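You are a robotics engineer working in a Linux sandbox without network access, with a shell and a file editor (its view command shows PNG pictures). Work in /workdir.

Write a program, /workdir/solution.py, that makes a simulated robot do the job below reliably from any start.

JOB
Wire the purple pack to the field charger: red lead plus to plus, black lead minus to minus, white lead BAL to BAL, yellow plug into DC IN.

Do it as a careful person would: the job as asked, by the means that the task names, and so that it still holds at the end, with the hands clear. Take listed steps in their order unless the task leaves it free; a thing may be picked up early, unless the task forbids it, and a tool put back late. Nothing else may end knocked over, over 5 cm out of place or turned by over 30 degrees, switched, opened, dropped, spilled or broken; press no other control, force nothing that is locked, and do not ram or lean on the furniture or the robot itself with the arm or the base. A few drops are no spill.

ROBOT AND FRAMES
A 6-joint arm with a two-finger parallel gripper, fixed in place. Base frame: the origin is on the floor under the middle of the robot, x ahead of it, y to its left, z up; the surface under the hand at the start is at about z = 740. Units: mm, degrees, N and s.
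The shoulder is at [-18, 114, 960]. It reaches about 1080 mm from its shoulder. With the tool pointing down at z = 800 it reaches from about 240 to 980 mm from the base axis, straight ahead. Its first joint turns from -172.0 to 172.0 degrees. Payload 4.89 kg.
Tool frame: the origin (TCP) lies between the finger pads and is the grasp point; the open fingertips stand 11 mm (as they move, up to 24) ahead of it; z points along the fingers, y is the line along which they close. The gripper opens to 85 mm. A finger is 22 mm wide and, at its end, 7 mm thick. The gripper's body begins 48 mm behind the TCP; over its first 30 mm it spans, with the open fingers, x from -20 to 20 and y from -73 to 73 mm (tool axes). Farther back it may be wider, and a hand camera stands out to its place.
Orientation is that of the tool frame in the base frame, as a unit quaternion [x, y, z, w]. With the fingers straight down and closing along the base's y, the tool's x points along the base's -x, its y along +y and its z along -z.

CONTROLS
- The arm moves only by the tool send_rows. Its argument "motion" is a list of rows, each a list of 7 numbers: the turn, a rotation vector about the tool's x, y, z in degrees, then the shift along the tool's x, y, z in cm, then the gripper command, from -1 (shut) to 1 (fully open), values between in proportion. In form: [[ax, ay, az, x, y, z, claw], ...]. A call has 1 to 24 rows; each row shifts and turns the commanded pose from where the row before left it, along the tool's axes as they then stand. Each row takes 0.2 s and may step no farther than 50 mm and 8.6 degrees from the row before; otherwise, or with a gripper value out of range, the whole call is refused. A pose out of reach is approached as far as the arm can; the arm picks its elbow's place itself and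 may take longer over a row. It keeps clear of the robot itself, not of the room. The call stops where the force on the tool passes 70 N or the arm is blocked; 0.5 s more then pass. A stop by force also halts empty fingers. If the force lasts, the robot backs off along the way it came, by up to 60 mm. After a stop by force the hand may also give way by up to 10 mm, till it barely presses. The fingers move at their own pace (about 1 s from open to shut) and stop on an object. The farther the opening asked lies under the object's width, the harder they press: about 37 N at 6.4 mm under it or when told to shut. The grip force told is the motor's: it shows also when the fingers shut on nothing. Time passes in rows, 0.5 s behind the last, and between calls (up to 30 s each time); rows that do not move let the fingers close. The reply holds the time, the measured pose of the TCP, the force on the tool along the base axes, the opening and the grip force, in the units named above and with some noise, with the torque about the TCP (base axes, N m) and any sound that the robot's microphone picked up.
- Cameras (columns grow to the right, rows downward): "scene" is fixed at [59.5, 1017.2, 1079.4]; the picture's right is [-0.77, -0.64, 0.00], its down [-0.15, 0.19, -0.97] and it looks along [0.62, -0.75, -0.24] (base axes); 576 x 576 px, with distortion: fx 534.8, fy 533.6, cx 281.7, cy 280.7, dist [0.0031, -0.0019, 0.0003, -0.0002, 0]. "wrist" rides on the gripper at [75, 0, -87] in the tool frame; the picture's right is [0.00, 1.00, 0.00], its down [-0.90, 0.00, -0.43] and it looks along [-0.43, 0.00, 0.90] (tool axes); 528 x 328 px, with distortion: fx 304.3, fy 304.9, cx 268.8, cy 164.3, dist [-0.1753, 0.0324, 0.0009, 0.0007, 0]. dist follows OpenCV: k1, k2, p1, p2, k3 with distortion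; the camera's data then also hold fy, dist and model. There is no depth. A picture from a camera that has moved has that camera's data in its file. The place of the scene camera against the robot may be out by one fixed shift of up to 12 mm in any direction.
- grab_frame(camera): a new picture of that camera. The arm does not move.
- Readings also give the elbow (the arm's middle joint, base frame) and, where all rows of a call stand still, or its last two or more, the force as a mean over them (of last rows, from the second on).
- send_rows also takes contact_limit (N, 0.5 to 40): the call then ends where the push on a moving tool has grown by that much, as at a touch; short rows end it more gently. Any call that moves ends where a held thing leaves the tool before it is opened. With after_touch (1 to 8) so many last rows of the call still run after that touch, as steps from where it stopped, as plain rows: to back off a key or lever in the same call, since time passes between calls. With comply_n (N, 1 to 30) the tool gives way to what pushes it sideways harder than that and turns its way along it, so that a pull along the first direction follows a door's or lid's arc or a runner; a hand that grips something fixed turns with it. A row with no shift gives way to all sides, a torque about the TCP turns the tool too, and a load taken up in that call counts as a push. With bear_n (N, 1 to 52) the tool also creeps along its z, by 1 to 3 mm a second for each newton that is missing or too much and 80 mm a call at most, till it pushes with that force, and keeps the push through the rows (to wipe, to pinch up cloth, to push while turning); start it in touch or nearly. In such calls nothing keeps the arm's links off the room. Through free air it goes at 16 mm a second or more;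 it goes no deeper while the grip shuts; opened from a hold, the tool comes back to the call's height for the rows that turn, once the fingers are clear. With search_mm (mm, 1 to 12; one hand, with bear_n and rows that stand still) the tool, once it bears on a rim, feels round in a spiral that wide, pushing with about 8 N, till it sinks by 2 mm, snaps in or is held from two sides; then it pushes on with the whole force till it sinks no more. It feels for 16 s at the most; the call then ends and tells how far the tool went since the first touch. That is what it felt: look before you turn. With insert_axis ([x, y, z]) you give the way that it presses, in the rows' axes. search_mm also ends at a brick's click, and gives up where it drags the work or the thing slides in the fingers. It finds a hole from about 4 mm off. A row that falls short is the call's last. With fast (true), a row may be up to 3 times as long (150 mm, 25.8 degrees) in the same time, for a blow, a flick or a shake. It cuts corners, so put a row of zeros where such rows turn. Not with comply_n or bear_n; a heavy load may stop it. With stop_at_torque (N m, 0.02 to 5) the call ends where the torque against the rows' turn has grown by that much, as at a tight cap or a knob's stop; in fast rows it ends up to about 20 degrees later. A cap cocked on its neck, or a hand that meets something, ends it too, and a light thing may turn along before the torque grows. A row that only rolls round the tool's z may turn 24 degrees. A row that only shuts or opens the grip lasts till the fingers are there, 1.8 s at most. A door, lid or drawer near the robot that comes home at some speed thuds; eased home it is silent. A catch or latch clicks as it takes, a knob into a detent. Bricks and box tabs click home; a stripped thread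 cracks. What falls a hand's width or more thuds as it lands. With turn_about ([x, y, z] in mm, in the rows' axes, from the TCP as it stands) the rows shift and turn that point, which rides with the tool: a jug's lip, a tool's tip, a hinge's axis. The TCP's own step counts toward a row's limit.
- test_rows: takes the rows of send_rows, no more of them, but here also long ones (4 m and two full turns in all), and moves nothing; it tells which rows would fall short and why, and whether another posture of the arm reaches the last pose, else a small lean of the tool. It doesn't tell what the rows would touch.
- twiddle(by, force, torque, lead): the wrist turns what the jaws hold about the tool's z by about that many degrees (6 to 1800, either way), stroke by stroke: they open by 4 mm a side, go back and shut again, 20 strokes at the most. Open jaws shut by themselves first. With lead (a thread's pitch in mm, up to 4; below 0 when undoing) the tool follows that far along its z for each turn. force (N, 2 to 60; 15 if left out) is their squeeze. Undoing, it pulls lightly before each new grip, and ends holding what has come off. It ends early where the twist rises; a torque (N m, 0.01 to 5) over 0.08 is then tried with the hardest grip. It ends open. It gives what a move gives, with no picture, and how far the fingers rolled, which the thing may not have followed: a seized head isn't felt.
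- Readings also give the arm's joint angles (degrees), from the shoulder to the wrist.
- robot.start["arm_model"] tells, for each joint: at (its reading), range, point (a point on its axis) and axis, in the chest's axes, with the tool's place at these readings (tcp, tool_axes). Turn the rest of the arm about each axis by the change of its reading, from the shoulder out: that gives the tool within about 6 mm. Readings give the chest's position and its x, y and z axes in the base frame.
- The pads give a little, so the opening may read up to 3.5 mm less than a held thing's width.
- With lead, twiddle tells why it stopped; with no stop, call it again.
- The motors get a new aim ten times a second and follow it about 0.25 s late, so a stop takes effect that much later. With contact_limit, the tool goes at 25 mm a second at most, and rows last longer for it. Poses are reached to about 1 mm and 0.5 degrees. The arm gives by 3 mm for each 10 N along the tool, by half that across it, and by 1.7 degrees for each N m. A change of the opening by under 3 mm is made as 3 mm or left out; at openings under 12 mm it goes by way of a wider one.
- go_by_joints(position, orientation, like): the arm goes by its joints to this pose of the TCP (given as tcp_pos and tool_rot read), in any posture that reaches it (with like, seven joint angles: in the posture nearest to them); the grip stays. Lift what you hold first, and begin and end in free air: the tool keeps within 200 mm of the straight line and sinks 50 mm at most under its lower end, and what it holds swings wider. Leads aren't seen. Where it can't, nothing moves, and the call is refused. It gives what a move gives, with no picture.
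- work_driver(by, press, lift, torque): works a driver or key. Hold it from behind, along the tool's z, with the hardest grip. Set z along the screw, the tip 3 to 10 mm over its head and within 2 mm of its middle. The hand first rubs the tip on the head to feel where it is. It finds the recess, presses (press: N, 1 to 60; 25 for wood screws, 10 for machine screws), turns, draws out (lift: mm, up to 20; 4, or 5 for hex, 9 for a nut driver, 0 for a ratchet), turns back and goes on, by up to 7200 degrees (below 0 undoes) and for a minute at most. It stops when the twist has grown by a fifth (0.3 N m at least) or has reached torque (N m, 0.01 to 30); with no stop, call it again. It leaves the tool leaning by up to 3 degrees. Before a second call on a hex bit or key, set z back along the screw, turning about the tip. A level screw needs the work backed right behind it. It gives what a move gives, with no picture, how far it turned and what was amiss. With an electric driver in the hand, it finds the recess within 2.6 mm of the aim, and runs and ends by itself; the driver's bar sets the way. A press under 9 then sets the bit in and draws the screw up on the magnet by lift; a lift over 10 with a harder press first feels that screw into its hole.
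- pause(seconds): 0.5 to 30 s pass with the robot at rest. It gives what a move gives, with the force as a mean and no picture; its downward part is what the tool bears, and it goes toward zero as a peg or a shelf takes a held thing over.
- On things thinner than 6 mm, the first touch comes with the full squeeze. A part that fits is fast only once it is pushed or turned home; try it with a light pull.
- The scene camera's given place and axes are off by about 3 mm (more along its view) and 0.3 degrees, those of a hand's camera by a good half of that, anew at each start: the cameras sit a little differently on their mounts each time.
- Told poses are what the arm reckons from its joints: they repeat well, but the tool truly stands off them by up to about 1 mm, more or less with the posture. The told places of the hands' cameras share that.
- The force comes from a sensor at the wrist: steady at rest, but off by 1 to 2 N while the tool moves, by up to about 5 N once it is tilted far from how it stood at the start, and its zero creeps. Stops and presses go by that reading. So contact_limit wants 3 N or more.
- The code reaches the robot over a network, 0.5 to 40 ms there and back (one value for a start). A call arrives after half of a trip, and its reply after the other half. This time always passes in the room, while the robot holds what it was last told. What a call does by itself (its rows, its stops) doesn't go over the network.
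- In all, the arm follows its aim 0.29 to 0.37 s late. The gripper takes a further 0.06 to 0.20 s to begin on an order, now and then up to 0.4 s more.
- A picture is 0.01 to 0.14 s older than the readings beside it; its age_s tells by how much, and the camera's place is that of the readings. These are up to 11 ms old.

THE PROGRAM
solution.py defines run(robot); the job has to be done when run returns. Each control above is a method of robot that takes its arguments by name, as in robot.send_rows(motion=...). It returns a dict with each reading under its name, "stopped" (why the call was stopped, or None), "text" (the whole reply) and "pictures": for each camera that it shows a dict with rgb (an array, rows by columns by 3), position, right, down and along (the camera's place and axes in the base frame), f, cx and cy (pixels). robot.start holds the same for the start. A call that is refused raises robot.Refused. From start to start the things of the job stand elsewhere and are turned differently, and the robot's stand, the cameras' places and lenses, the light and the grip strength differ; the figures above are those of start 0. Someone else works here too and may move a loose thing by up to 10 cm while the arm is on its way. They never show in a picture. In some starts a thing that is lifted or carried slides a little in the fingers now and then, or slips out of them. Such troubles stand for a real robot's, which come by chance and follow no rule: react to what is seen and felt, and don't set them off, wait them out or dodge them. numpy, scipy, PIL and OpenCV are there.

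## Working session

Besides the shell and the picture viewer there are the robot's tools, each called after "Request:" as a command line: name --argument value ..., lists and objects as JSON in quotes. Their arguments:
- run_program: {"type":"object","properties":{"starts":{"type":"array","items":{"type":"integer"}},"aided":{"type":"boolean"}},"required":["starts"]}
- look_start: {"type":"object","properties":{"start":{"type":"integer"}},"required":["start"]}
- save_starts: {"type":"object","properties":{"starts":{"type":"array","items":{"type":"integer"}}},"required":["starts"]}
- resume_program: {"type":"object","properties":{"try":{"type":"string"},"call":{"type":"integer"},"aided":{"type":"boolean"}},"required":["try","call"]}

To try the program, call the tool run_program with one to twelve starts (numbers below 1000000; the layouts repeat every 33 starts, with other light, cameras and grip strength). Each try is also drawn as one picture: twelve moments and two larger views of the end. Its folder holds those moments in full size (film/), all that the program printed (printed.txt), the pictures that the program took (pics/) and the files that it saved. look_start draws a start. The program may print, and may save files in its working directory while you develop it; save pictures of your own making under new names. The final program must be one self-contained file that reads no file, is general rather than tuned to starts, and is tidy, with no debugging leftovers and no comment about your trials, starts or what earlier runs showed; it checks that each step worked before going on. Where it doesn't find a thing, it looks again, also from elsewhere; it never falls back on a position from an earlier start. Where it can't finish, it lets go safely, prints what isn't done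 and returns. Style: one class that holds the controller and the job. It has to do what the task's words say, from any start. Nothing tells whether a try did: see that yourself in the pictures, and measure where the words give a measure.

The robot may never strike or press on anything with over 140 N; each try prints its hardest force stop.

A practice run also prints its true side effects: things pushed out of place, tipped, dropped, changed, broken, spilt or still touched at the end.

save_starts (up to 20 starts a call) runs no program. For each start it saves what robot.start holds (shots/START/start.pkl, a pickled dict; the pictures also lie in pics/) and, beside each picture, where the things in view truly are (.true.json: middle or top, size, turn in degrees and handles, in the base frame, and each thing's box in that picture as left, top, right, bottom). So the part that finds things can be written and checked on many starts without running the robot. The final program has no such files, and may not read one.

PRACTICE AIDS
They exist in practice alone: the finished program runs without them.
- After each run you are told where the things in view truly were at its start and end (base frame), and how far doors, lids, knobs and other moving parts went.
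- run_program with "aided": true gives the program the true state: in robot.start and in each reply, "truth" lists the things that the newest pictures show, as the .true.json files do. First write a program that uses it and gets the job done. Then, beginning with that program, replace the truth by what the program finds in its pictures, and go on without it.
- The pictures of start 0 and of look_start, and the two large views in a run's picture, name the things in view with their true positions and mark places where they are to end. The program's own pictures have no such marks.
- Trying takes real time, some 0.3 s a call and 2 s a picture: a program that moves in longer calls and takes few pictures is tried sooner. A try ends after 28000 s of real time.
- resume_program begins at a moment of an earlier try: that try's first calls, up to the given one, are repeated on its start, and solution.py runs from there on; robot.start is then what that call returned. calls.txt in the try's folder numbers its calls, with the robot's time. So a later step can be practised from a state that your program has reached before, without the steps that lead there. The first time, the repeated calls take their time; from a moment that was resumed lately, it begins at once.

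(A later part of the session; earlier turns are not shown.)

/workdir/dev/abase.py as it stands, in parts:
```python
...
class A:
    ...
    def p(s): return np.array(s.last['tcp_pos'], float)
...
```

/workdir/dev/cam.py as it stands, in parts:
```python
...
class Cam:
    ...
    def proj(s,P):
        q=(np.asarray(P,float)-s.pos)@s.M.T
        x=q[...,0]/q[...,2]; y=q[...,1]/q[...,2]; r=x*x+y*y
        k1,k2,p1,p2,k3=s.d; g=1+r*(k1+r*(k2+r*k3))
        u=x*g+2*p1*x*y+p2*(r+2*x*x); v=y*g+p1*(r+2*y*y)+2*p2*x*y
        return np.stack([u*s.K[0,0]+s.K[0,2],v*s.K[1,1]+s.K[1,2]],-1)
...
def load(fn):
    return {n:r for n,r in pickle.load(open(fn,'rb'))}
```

Request:
resume_program --try "runs/006_start0" --call 79 --aided true

```text
start 0: the program ran to its end; ended at 122 s after 15 calls; force stops 0; side effects: ch black lead charger is still touched; picture: runs/011_start0/film.png
truly, at the start (base frame, mm): white lead middle [553.0, 494.0, 742.0]; white plug middle [650.0, 544.0, 746.0], turned -91.0 degrees; white plug middle [648.0, 440.0, 746.0], turned -91.0 degrees; red lead middle [484.0, 381.0, 743.0]; red plug middle [565.0, 458.0, 747.0], turned -74.0 degrees; red plug middle [595.0, 359.0, 746.0], turned -74.0 degrees; black lead middle [522.0, 267.0, 742.0]; black plug middle [631.0, 289.0, 746.0], turned -106.0 degrees; black plug middle [603.0, 189.0, 746.0], turned -106.0 degrees; yellow supply lead middle [574.0, 689.0, 743.0]; yellow plug middle [626.0, 645.0, 746.0], turned -87.0 degrees
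truly, at the end (base frame, mm): white lead middle [553.0, 494.0, 742.0]; white plug middle [650.0, 544.0, 746.0], turned -91.0 degrees; white plug middle [648.0, 440.0, 746.0], turned -91.0 degrees; red lead middle [593.0, 452.0, 757.0]; red plug middle [682.0, 540.0, 772.0], turned -90.0 degrees; red plug middle [689.0, 366.0, 772.0], turned -90.0 degrees; black lead middle [631.0, 435.0, 763.0]; black plug middle [688.0, 500.0, 772.0], turned -90.0 degrees; black plug middle [689.0, 325.0, 772.0], turned -91.0 degrees; yellow supply lead middle [574.0, 689.0, 743.0]; yellow plug middle [626.0, 645.0, 746.0], turned -87.0 degrees; purple hard-case pack middle [722.0, 324.0, 767.0], turned -90.0 degrees; grey scrap tray middle [603.0, 845.0, 751.0], turned -90.0 degrees
start 108.0 [673.8, 500.1, 790.5] F [1.9, 3.3, -0.2] w 13.4  []
    [([679.0, 500.0, 772.0], -90.0, 90)]
push 109.3 [673.8, 500.2, 790.4] F [-0.6, 1.4, 2.6] w 13.4  []
push 110.6 [674.3, 500.2, 790.5] F [-3.0, 1.4, 1.6] w 13.4  []
push 111.9 [675.1, 500.2, 790.6] F [-3.0, 0.9, 1.2] w 13.4  []
push 113.2 [676.6, 500.3, 790.4] F [-4.9, 0.8, 0.9] w 13.4  []
push 114.5 [676.9, 500.4, 790.5] F [-5.8, -0.9, -0.1] w 13.4  []
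push 115.8 [677.4, 500.4, 790.6] F [-7.4, -0.3, 1.3] w 13.4  []
    [([682.0, 500.0, 772.0], -90.0, 90)]
push 117.2 [677.8, 500.3, 790.7] F [-9.8, 0.5, 0.7] w 13.4  []
push 118.4 [678.0, 500.3, 790.7] F [-10.4, 0.5, 0.4] w 13.4  []
push 119.7 [678.8, 500.2, 791.0] F [-13.5, 0.2, 1.6] w 13.4  []
push 121.0 [679.2, 500.2, 791.0] F [-14.8, -0.4, 1.3] w 13.4  []
push 122.3 [683.0, 500.3, 790.7] F [-8.9, 0.8, 0.0] w 13.4  ['heard: snap']
    [([688.0, 500.0, 772.0], -90.0, 90)]
```

```bash
cd /workdir; cat > dev/t5.py <<'E'
import sys; sys.path.insert(0,'dev')
from cam import *
import json
tiles=[]
for i in range(33):
    s=pickle.load(open(f'shots/{i}/start.pkl','rb')); p=s['pictures']['wrist']; c=Cam(p); im=p['rgb'].astype(float)
    m=(im[...,1]>1.2*im[...,0])&(im[...,1]>im[...,2]*1.03)&(im[...,1]>50)
    mat=np.median(im[m],0)
    wood=np.median(im[(im[...,0]>140)&(im[...,0]>im[...,2]*1.2)&(im[...,1]>im[...,2])],0)
    out={}
    for t in json.load(open(f'shots/{i}/pics/000_wrist.true.json'))['things']:
        if 'plug' in t['name']:
            h=np.radians(t['yaw']+90); q=np.array(t['centre'])+[-3*np.cos(h),-3*np.sin(h),3]
            u,v=np.round(c.proj(q)).astype(int)
            if 2<u<525 and 2<v<205: out[t['name'][0]]=im[v-2:v+3,u-1:u+2].reshape(-1,3).mean(0).astype(int).tolist()
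    g=im.mean(2); noise=np.median(np.abs(cv2.Laplacian(g[215:300,60:140],cv2.CV_64F)))
    print(i,mat.astype(int),wood.astype(int),out,round(noise,1))
E
python3 dev/t5.py
```

```text
0 [ 74 118 102] [199 177 133] {'r': [192, 65, 60]} 3.3
1 [ 74 112  94] [197 168 119] {'w': [254, 254, 245], 'r': [213, 106, 103], 'b': [53, 56, 55]} 3.7
2 [ 72 109  85] [195 161 105] {'w': [248, 241, 216], 'r': [211, 87, 78], 'b': [59, 57, 53]} 4.7
3 [ 78 118  95] [195 168 119] {} 3.0
4 [ 67 109  93] [189 168 122] {'w': [220, 229, 224], 'r': [173, 88, 89], 'b': [36, 39, 39]} 2.7
5 [ 70 102  78] [192 158 104] {'w': [238, 227, 198], 'r': [206, 85, 75], 'b': [73, 70, 64]} 4.3
6 [ 74 107  85] [206 167 114] {'w': [237, 222, 200], 'r': [183, 58, 49], 'b': [54, 52, 47]} 2.7
7 [ 84 125 103] [211 179 132] {} 3.0
8 [ 83 121  96] [215 179 124] {'w': [228, 225, 220], 'r': [219, 85, 78], 'b': [74, 70, 66]} 2.7
9 [ 77 115  93] [189 160 113] {} 3.3
10 [ 64 103  89] [178 158 118] {'w': [220, 223, 218], 'r': [148, 48, 40]} 3.7
11 [ 73 108  86] [198 165 113] {'r': [145, 101, 84], 'b': [51, 53, 48]} 5.0
12 [66 96 76] [186 152 103] {} 2.7
13 [ 76 118 100] [200 172 128] {'w': [230, 231, 226], 'r': [196, 65, 57]} 4.0
14 [ 83 129 111] [213 187 141] {'w': [245, 244, 244], 'b': [40, 43, 41]} 6.3
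15 [ 66 110 100] [177 162 128] {'r': [167, 57, 58], 'b': [57, 61, 66]} 4.3
16 [ 76 113  92] [196 165 116] {} 5.3
17 [ 94 136 111] [233 199 145] {} 4.3
18 [ 88 127 104] [225 188 136] {} 3.3
19 [ 99 137 109] [236 189 134] {} 3.7
20 [62 97 84] [184 161 121] {'b': [63, 77, 77]} 4.0
21 [ 69 107  88] [185 160 113] {} 4.7
22 [ 69 103  86] [182 153 110] {} 3.0
23 [ 74 108  83] [185 153 103] {} 6.0
24 [ 70 105  85] [189 160 112] {} 3.3
25 [ 88 129 102] [211 177 122] {} 6.0
26 [ 97 134 101] [237 192 129] {'r': [199, 66, 54]} 3.7
27 [ 80 125  98] [209 184 125] {'r': [196, 60, 48], 'b': [59, 60, 58]} 7.3
28 [ 66 100  83] [175 150 106] {} 3.7
29 [ 95 136 109] [245 201 141] {'w': [254, 254, 253], 'r': [188, 63, 52], 'b': [54, 53, 48], 'y': [127, 151, 97]} 3.3
30 [ 71 112  91] [190 166 116] {} 3.3
31 [ 73 111  87] [195 166 113] {'w': [233, 231, 209], 'r': [196, 71, 62], 'b': [63, 63, 58]} 4.0
32 [ 72 104  84] [185 152 106] {'w': [239, 225, 204], 'b': [42, 41, 37]} 4.0
```

```bash
cd /workdir; cat > dev/vis.py <<'E'
import cv2
import numpy as np
from scipy.spatial.transform import Rotation

UP = np.array([0.0, 0.0, 1.0])

# Devices. Their frame: origin on the bench under the middle of the socket face, x into the
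# device, y to the left. A coloured label lies on the top, straight above each socket.
DEVICES = {
    "pack": dict(body="purple", top=51.0, half=76.0,
                 sockets=dict(white=-42.0, black=0.0, red=42.0)),
    "charger": dict(body="blue", top=60.0, half=84.0,
                    sockets=dict(white=-60.0, black=-20.0, red=20.0, yellow=60.0)),
}
LABEL_X, LABEL_HALF = 13.2, (10.0, 17.0)
SOCKET_Z = 32.0

# Plugs. Their frame: origin in the middle of the body, x towards the pin.
PLUGS = {
    "red": dict(pin=14.0, half=7.0, flat=3.5),
    "black": dict(pin=14.0, half=7.0, flat=3.5),
    "white": dict(pin=7.0, half=8.5, flat=8.5),
    "yellow": dict(pin=9.0, half=7.0, flat=3.5),
}
BODY_HALF, PLUG_RADIUS, CORD_RADIUS = 14.0, 6.0, 2.0
MAT_RGB = np.array([74.0, 112.0, 92.0])


def wrap(angle):
    return (angle + 180.0) % 360.0 - 180.0


def frame(yaw):
    """Rows: the ahead, left and up directions of a level frame turned by yaw."""
    c, s = np.cos(np.radians(yaw)), np.sin(np.radians(yaw))
    return np.array([[c, s, 0.0], [-s, c, 0.0], [0.0, 0.0, 1.0]])


def grid(xs, ys, zs=0.0):
    return np.stack(np.meshgrid(xs, ys, zs, indexing="ij"), -1).reshape(-1, 3).astype(float)


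def ramp(value, low, high):
    return np.clip((value - low) / (high - low), 0.0, 1.0)


def colour_layers(rgb):
    """How much each pixel looks like each colour of the job, after balancing on the green mat."""
    img = cv2.GaussianBlur(rgb.astype(np.float32), (0, 0), 0.7)
    r, g, b = cv2.split(img)
    mat = (g > 1.2 * r) & (g > 1.03 * b) & (g > 40)
    if mat.sum() > 3000:
        img *= (MAT_RGB / np.percentile(img[mat], 60, axis=0)).astype(np.float32)
    r, g, b = cv2.split(img)
    top, low = img.max(2), img.min(2)
    amber = (np.minimum(r, g) - b) / (top + 15)
    return {
        "red": ramp((r - np.maximum(g, b)) / (r + 15), 0.15, 0.40) * ramp(amber, 0.30, 0.18),
        "yellow": ramp(amber, 0.28, 0.44) * ramp(r / (g + 1), 0.85, 1.0) * ramp(top, 50, 90),
        "gold": ramp(amber, 0.15, 0.35) * ramp(r / (g + 1), 0.80, 1.05),
        "white": ramp(low, 95, 150) * ramp((top - low) / (top + 1), 0.28, 0.16),
        "black": ramp((top - low) / (top + 25), 0.24, 0.12) * ramp(top, 125, 90),
        "purple": ramp((np.minimum(r, b) - g) / (b + 15), 0.02, 0.12) * ramp(b / (r + 1), 0.95, 1.1),
        "blue": ramp((b - r) / (b + 15), 0.20, 0.35) * ramp(b / (g + 1), 1.0, 1.12) * ramp(g / (r + 1), 1.05, 1.2),
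    }


def project(pic, points):
    """Pixel columns and rows of points of the base frame."""
    q = (points - pic["position"]) @ pic["axes"].T
    depth = np.maximum(q[..., 2], 1.0)
    x, y = np.clip(q[..., 0] / depth, -1.6, 1.6), np.clip(q[..., 1] / depth, -1.6, 1.6)
    k1, k2, p1, p2, k3 = pic["dist"]
    rr = x * x + y * y
    gain = 1 + rr * (k1 + rr * (k2 + rr * k3))
    u = pic["cx"] + pic["f"] * (x * gain + 2 * p1 * x * y + p2 * (rr + 2 * x * x))
    v = pic["cy"] + pic["fy"] * (y * gain + p1 * (rr + 2 * y * y) + 2 * p2 * x * y)
    return u.astype(np.float32), v.astype(np.float32)


def unproject(pic, u, v, z):
    """The point at height z that a pixel shows."""
    lens = np.array([[pic["f"], 0, pic["cx"]], [0, pic["fy"], pic["cy"]], [0, 0, 1]])
    x, y = cv2.undistortPoints(np.array([[[u, v]]], float), lens, pic["dist"]).ravel()
    ray = np.array([x, y, 1.0]) @ pic["axes"]
    return pic["position"] + ray * (z - pic["position"][2]) / min(ray[2], -1e-3)


def sample(pic, layer, points):
    """A layer's values at points (any shape by 3); zero outside the picture."""
    u, v = project(pic, np.reshape(points, (-1, 3)))
    spare = -len(u) % 1024
    u, v = (np.pad(w, (0, spare)).reshape(-1, 1024) for w in (u, v))
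    values = cv2.remap(pic["layers"][layer], u, v, cv2.INTER_LINEAR).ravel()
    return values[:len(values) - spare].reshape(np.shape(points)[:-1])


def best_pose(pic, model, centre, yaws, reach, step):
    """Slides and turns a model over a picture; gives the best (score, centre, yaw).

    model(yaw) lists (layer, points, weight): the score sums each weight times the mean of the
    layer at the points."""
    steps = np.arange(-reach, reach + step / 2, step)
    best = (-np.inf, centre, 0.0)
    for yaw in yaws:
        axes = frame(yaw)
        places = centre + grid(steps, steps) @ axes
        score = sum(weight * sample(pic, layer, places[:, None] + points @ axes).mean(1)
                    for layer, points, weight in model(yaw))
        i = int(np.argmax(score))
        if score[i] > best[0]:
            best = (float(score[i]), places[i], float(wrap(yaw)))
    return best


def refine_pose(pic, model, centre, yaw, step, turn, rounds):
    for _ in range(rounds):
        score, centre, yaw = best_pose(pic, model, centre, yaw + turn * np.arange(-2, 3), 2 * step, step)
        step, turn = step / 2, turn / 2
    return score, centre, yaw


def device_model(name, margin):
    """The label borders and the body colour on a device's top."""
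    device = DEVICES[name]
    (hx, hy), z = LABEL_HALF, device["top"]
    labels = {c: y for c, y in device["sockets"].items() if c != "black"}

    def border(y, out):
        return np.vstack([grid([-hx - out, hx + out], np.linspace(-12, 12, 5)),
                          grid(np.linspace(-5, 5, 3), [-hy - out, hy + out])]) + [LABEL_X, y, z]

    parts = []
    for colour, y in labels.items():
        parts += [(colour, border(y, -margin), 0.8 / len(labels)), (colour, border(y, margin), -0.8 / len(labels))]
    parts.append((device["body"], grid([26.5], np.linspace(-60, 60, 9), [z]), 0.2))
    return lambda yaw: parts


def plug_model(pic, colour, centre):
    """A plug's outline as this camera sees it near that place."""
    plug = PLUGS[colour]
    sight = centre - pic["position"]
    margin = max(0.8, 1.3 * np.linalg.norm(sight) / pic["f"])

    def model(yaw):
        along, across, _ = np.abs(frame(yaw) @ sight / sight[2])
        half = max(plug["half"], plug["flat"] + PLUG_RADIUS * across)
        end = BODY_HALF + PLUG_RADIUS * along * plug["flat"] / plug["half"]
        sides = np.linspace(-11, 11, 7)
        shoulder = [-(half + 4.0) / 2 - 0.5, (half + 4.0) / 2 + 0.5]
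        tip = BODY_HALF + plug["pin"]
        parts = [(colour, grid(sides, [-half + margin, 0, half - margin]), 0.55),
                 (colour, grid(sides, [-half - margin, half + margin]), -0.45),
                 (colour, grid([-end + margin, end - margin], shoulder), 0.25),
                 (colour, grid([-end - margin - 0.5, end + margin + 0.5], shoulder), -0.25),
                 (colour, grid(np.linspace(-34, -18, 6), [0]), 0.2),
                 (colour, grid(np.linspace(-30, -20, 3), [-6.5, 6.5]), -0.15),
                 (colour, grid(tip + np.linspace(3, 9, 3), [-2, 0, 2]), -0.2)]
        if colour in ("red", "black"):
            parts.append(("gold", grid(np.linspace(end + 4, tip - 2, 4), [0]), 0.25))
            parts.append(("gold", grid(np.linspace(end + 4, tip - 2, 4), [-5, 5]), -0.15))
        return parts

    return model


def blobs(layer, size, count):
    """Pixels at the strongest patches of a layer that are about size pixels wide or more."""
    heat = cv2.GaussianBlur(layer, (0, 0), size / 3)
    found = []
    for _ in range(count):
        _, peak, _, place = cv2.minMaxLoc(heat)
        if peak < 0.3:
            break
        found.append(place)
        cv2.circle(heat, place, int(2 * size), 0.0, -1)
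    return found


def prepare(pic, opening):
    pic = dict(pic)
    pic["position"] = np.array(pic["position"], float)
    pic["axes"] = np.array([pic["right"], pic["down"], pic["along"]], float)
    pic["dist"] = np.array(pic["dist"], float)
    rows, cols = np.indices(pic["rgb"].shape[:2])
    side = np.abs(cols - pic["cx"])
    if opening > 70:
        hand = (side > 90) & (rows > 199 + np.clip(side - 130, 0, 60))
    else:
        hand = rows > 184 + np.clip(side - 55, 0, 60)
    seen = (~hand).astype(np.float32)
    pic["layers"] = {name: layer * seen for name, layer in colour_layers(pic["rgb"]).items()}
    pic["layers"]["seen"] = seen
    return pic
E
cat > dev/t6.py <<'E'
import sys; sys.path.insert(0,'dev')
from vis import *
import pickle,time,json
def viz(pic):
    L=pic['layers']; col=dict(red=(255,0,0),yellow=(255,255,0),white=(255,255,255),black=(0,200,255),purple=(200,0,255),blue=(0,0,255),gold=(90,60,0))
    return np.clip(sum(L[k][...,None]*np.array(c) for k,c in col.items())+(1-L['seen'])[...,None]*40,0,255).astype(np.uint8)
if __name__=='__main__':
    log=pickle.load(open('runs/006_start0/log.pkl','rb'))
    ims=[]
    for i in (0,1,2,21,22,28):
        n,r=log[i]; ims.append(viz(prepare(r['pictures']['wrist'],r['gripper_width'])))
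    for i in (2,5,14,15,27,29):
        s=pickle.load(open(f'shots/{i}/start.pkl','rb')); ims.append(viz(prepare(s['pictures']['wrist'],85)))
    cv2.imwrite('dev/m.png',np.vstack([np.hstack(ims[i:i+3]) for i in range(0,len(ims),3)])[...,::-1])
E
python3 dev/t6.py
```

```text
(no output)
```

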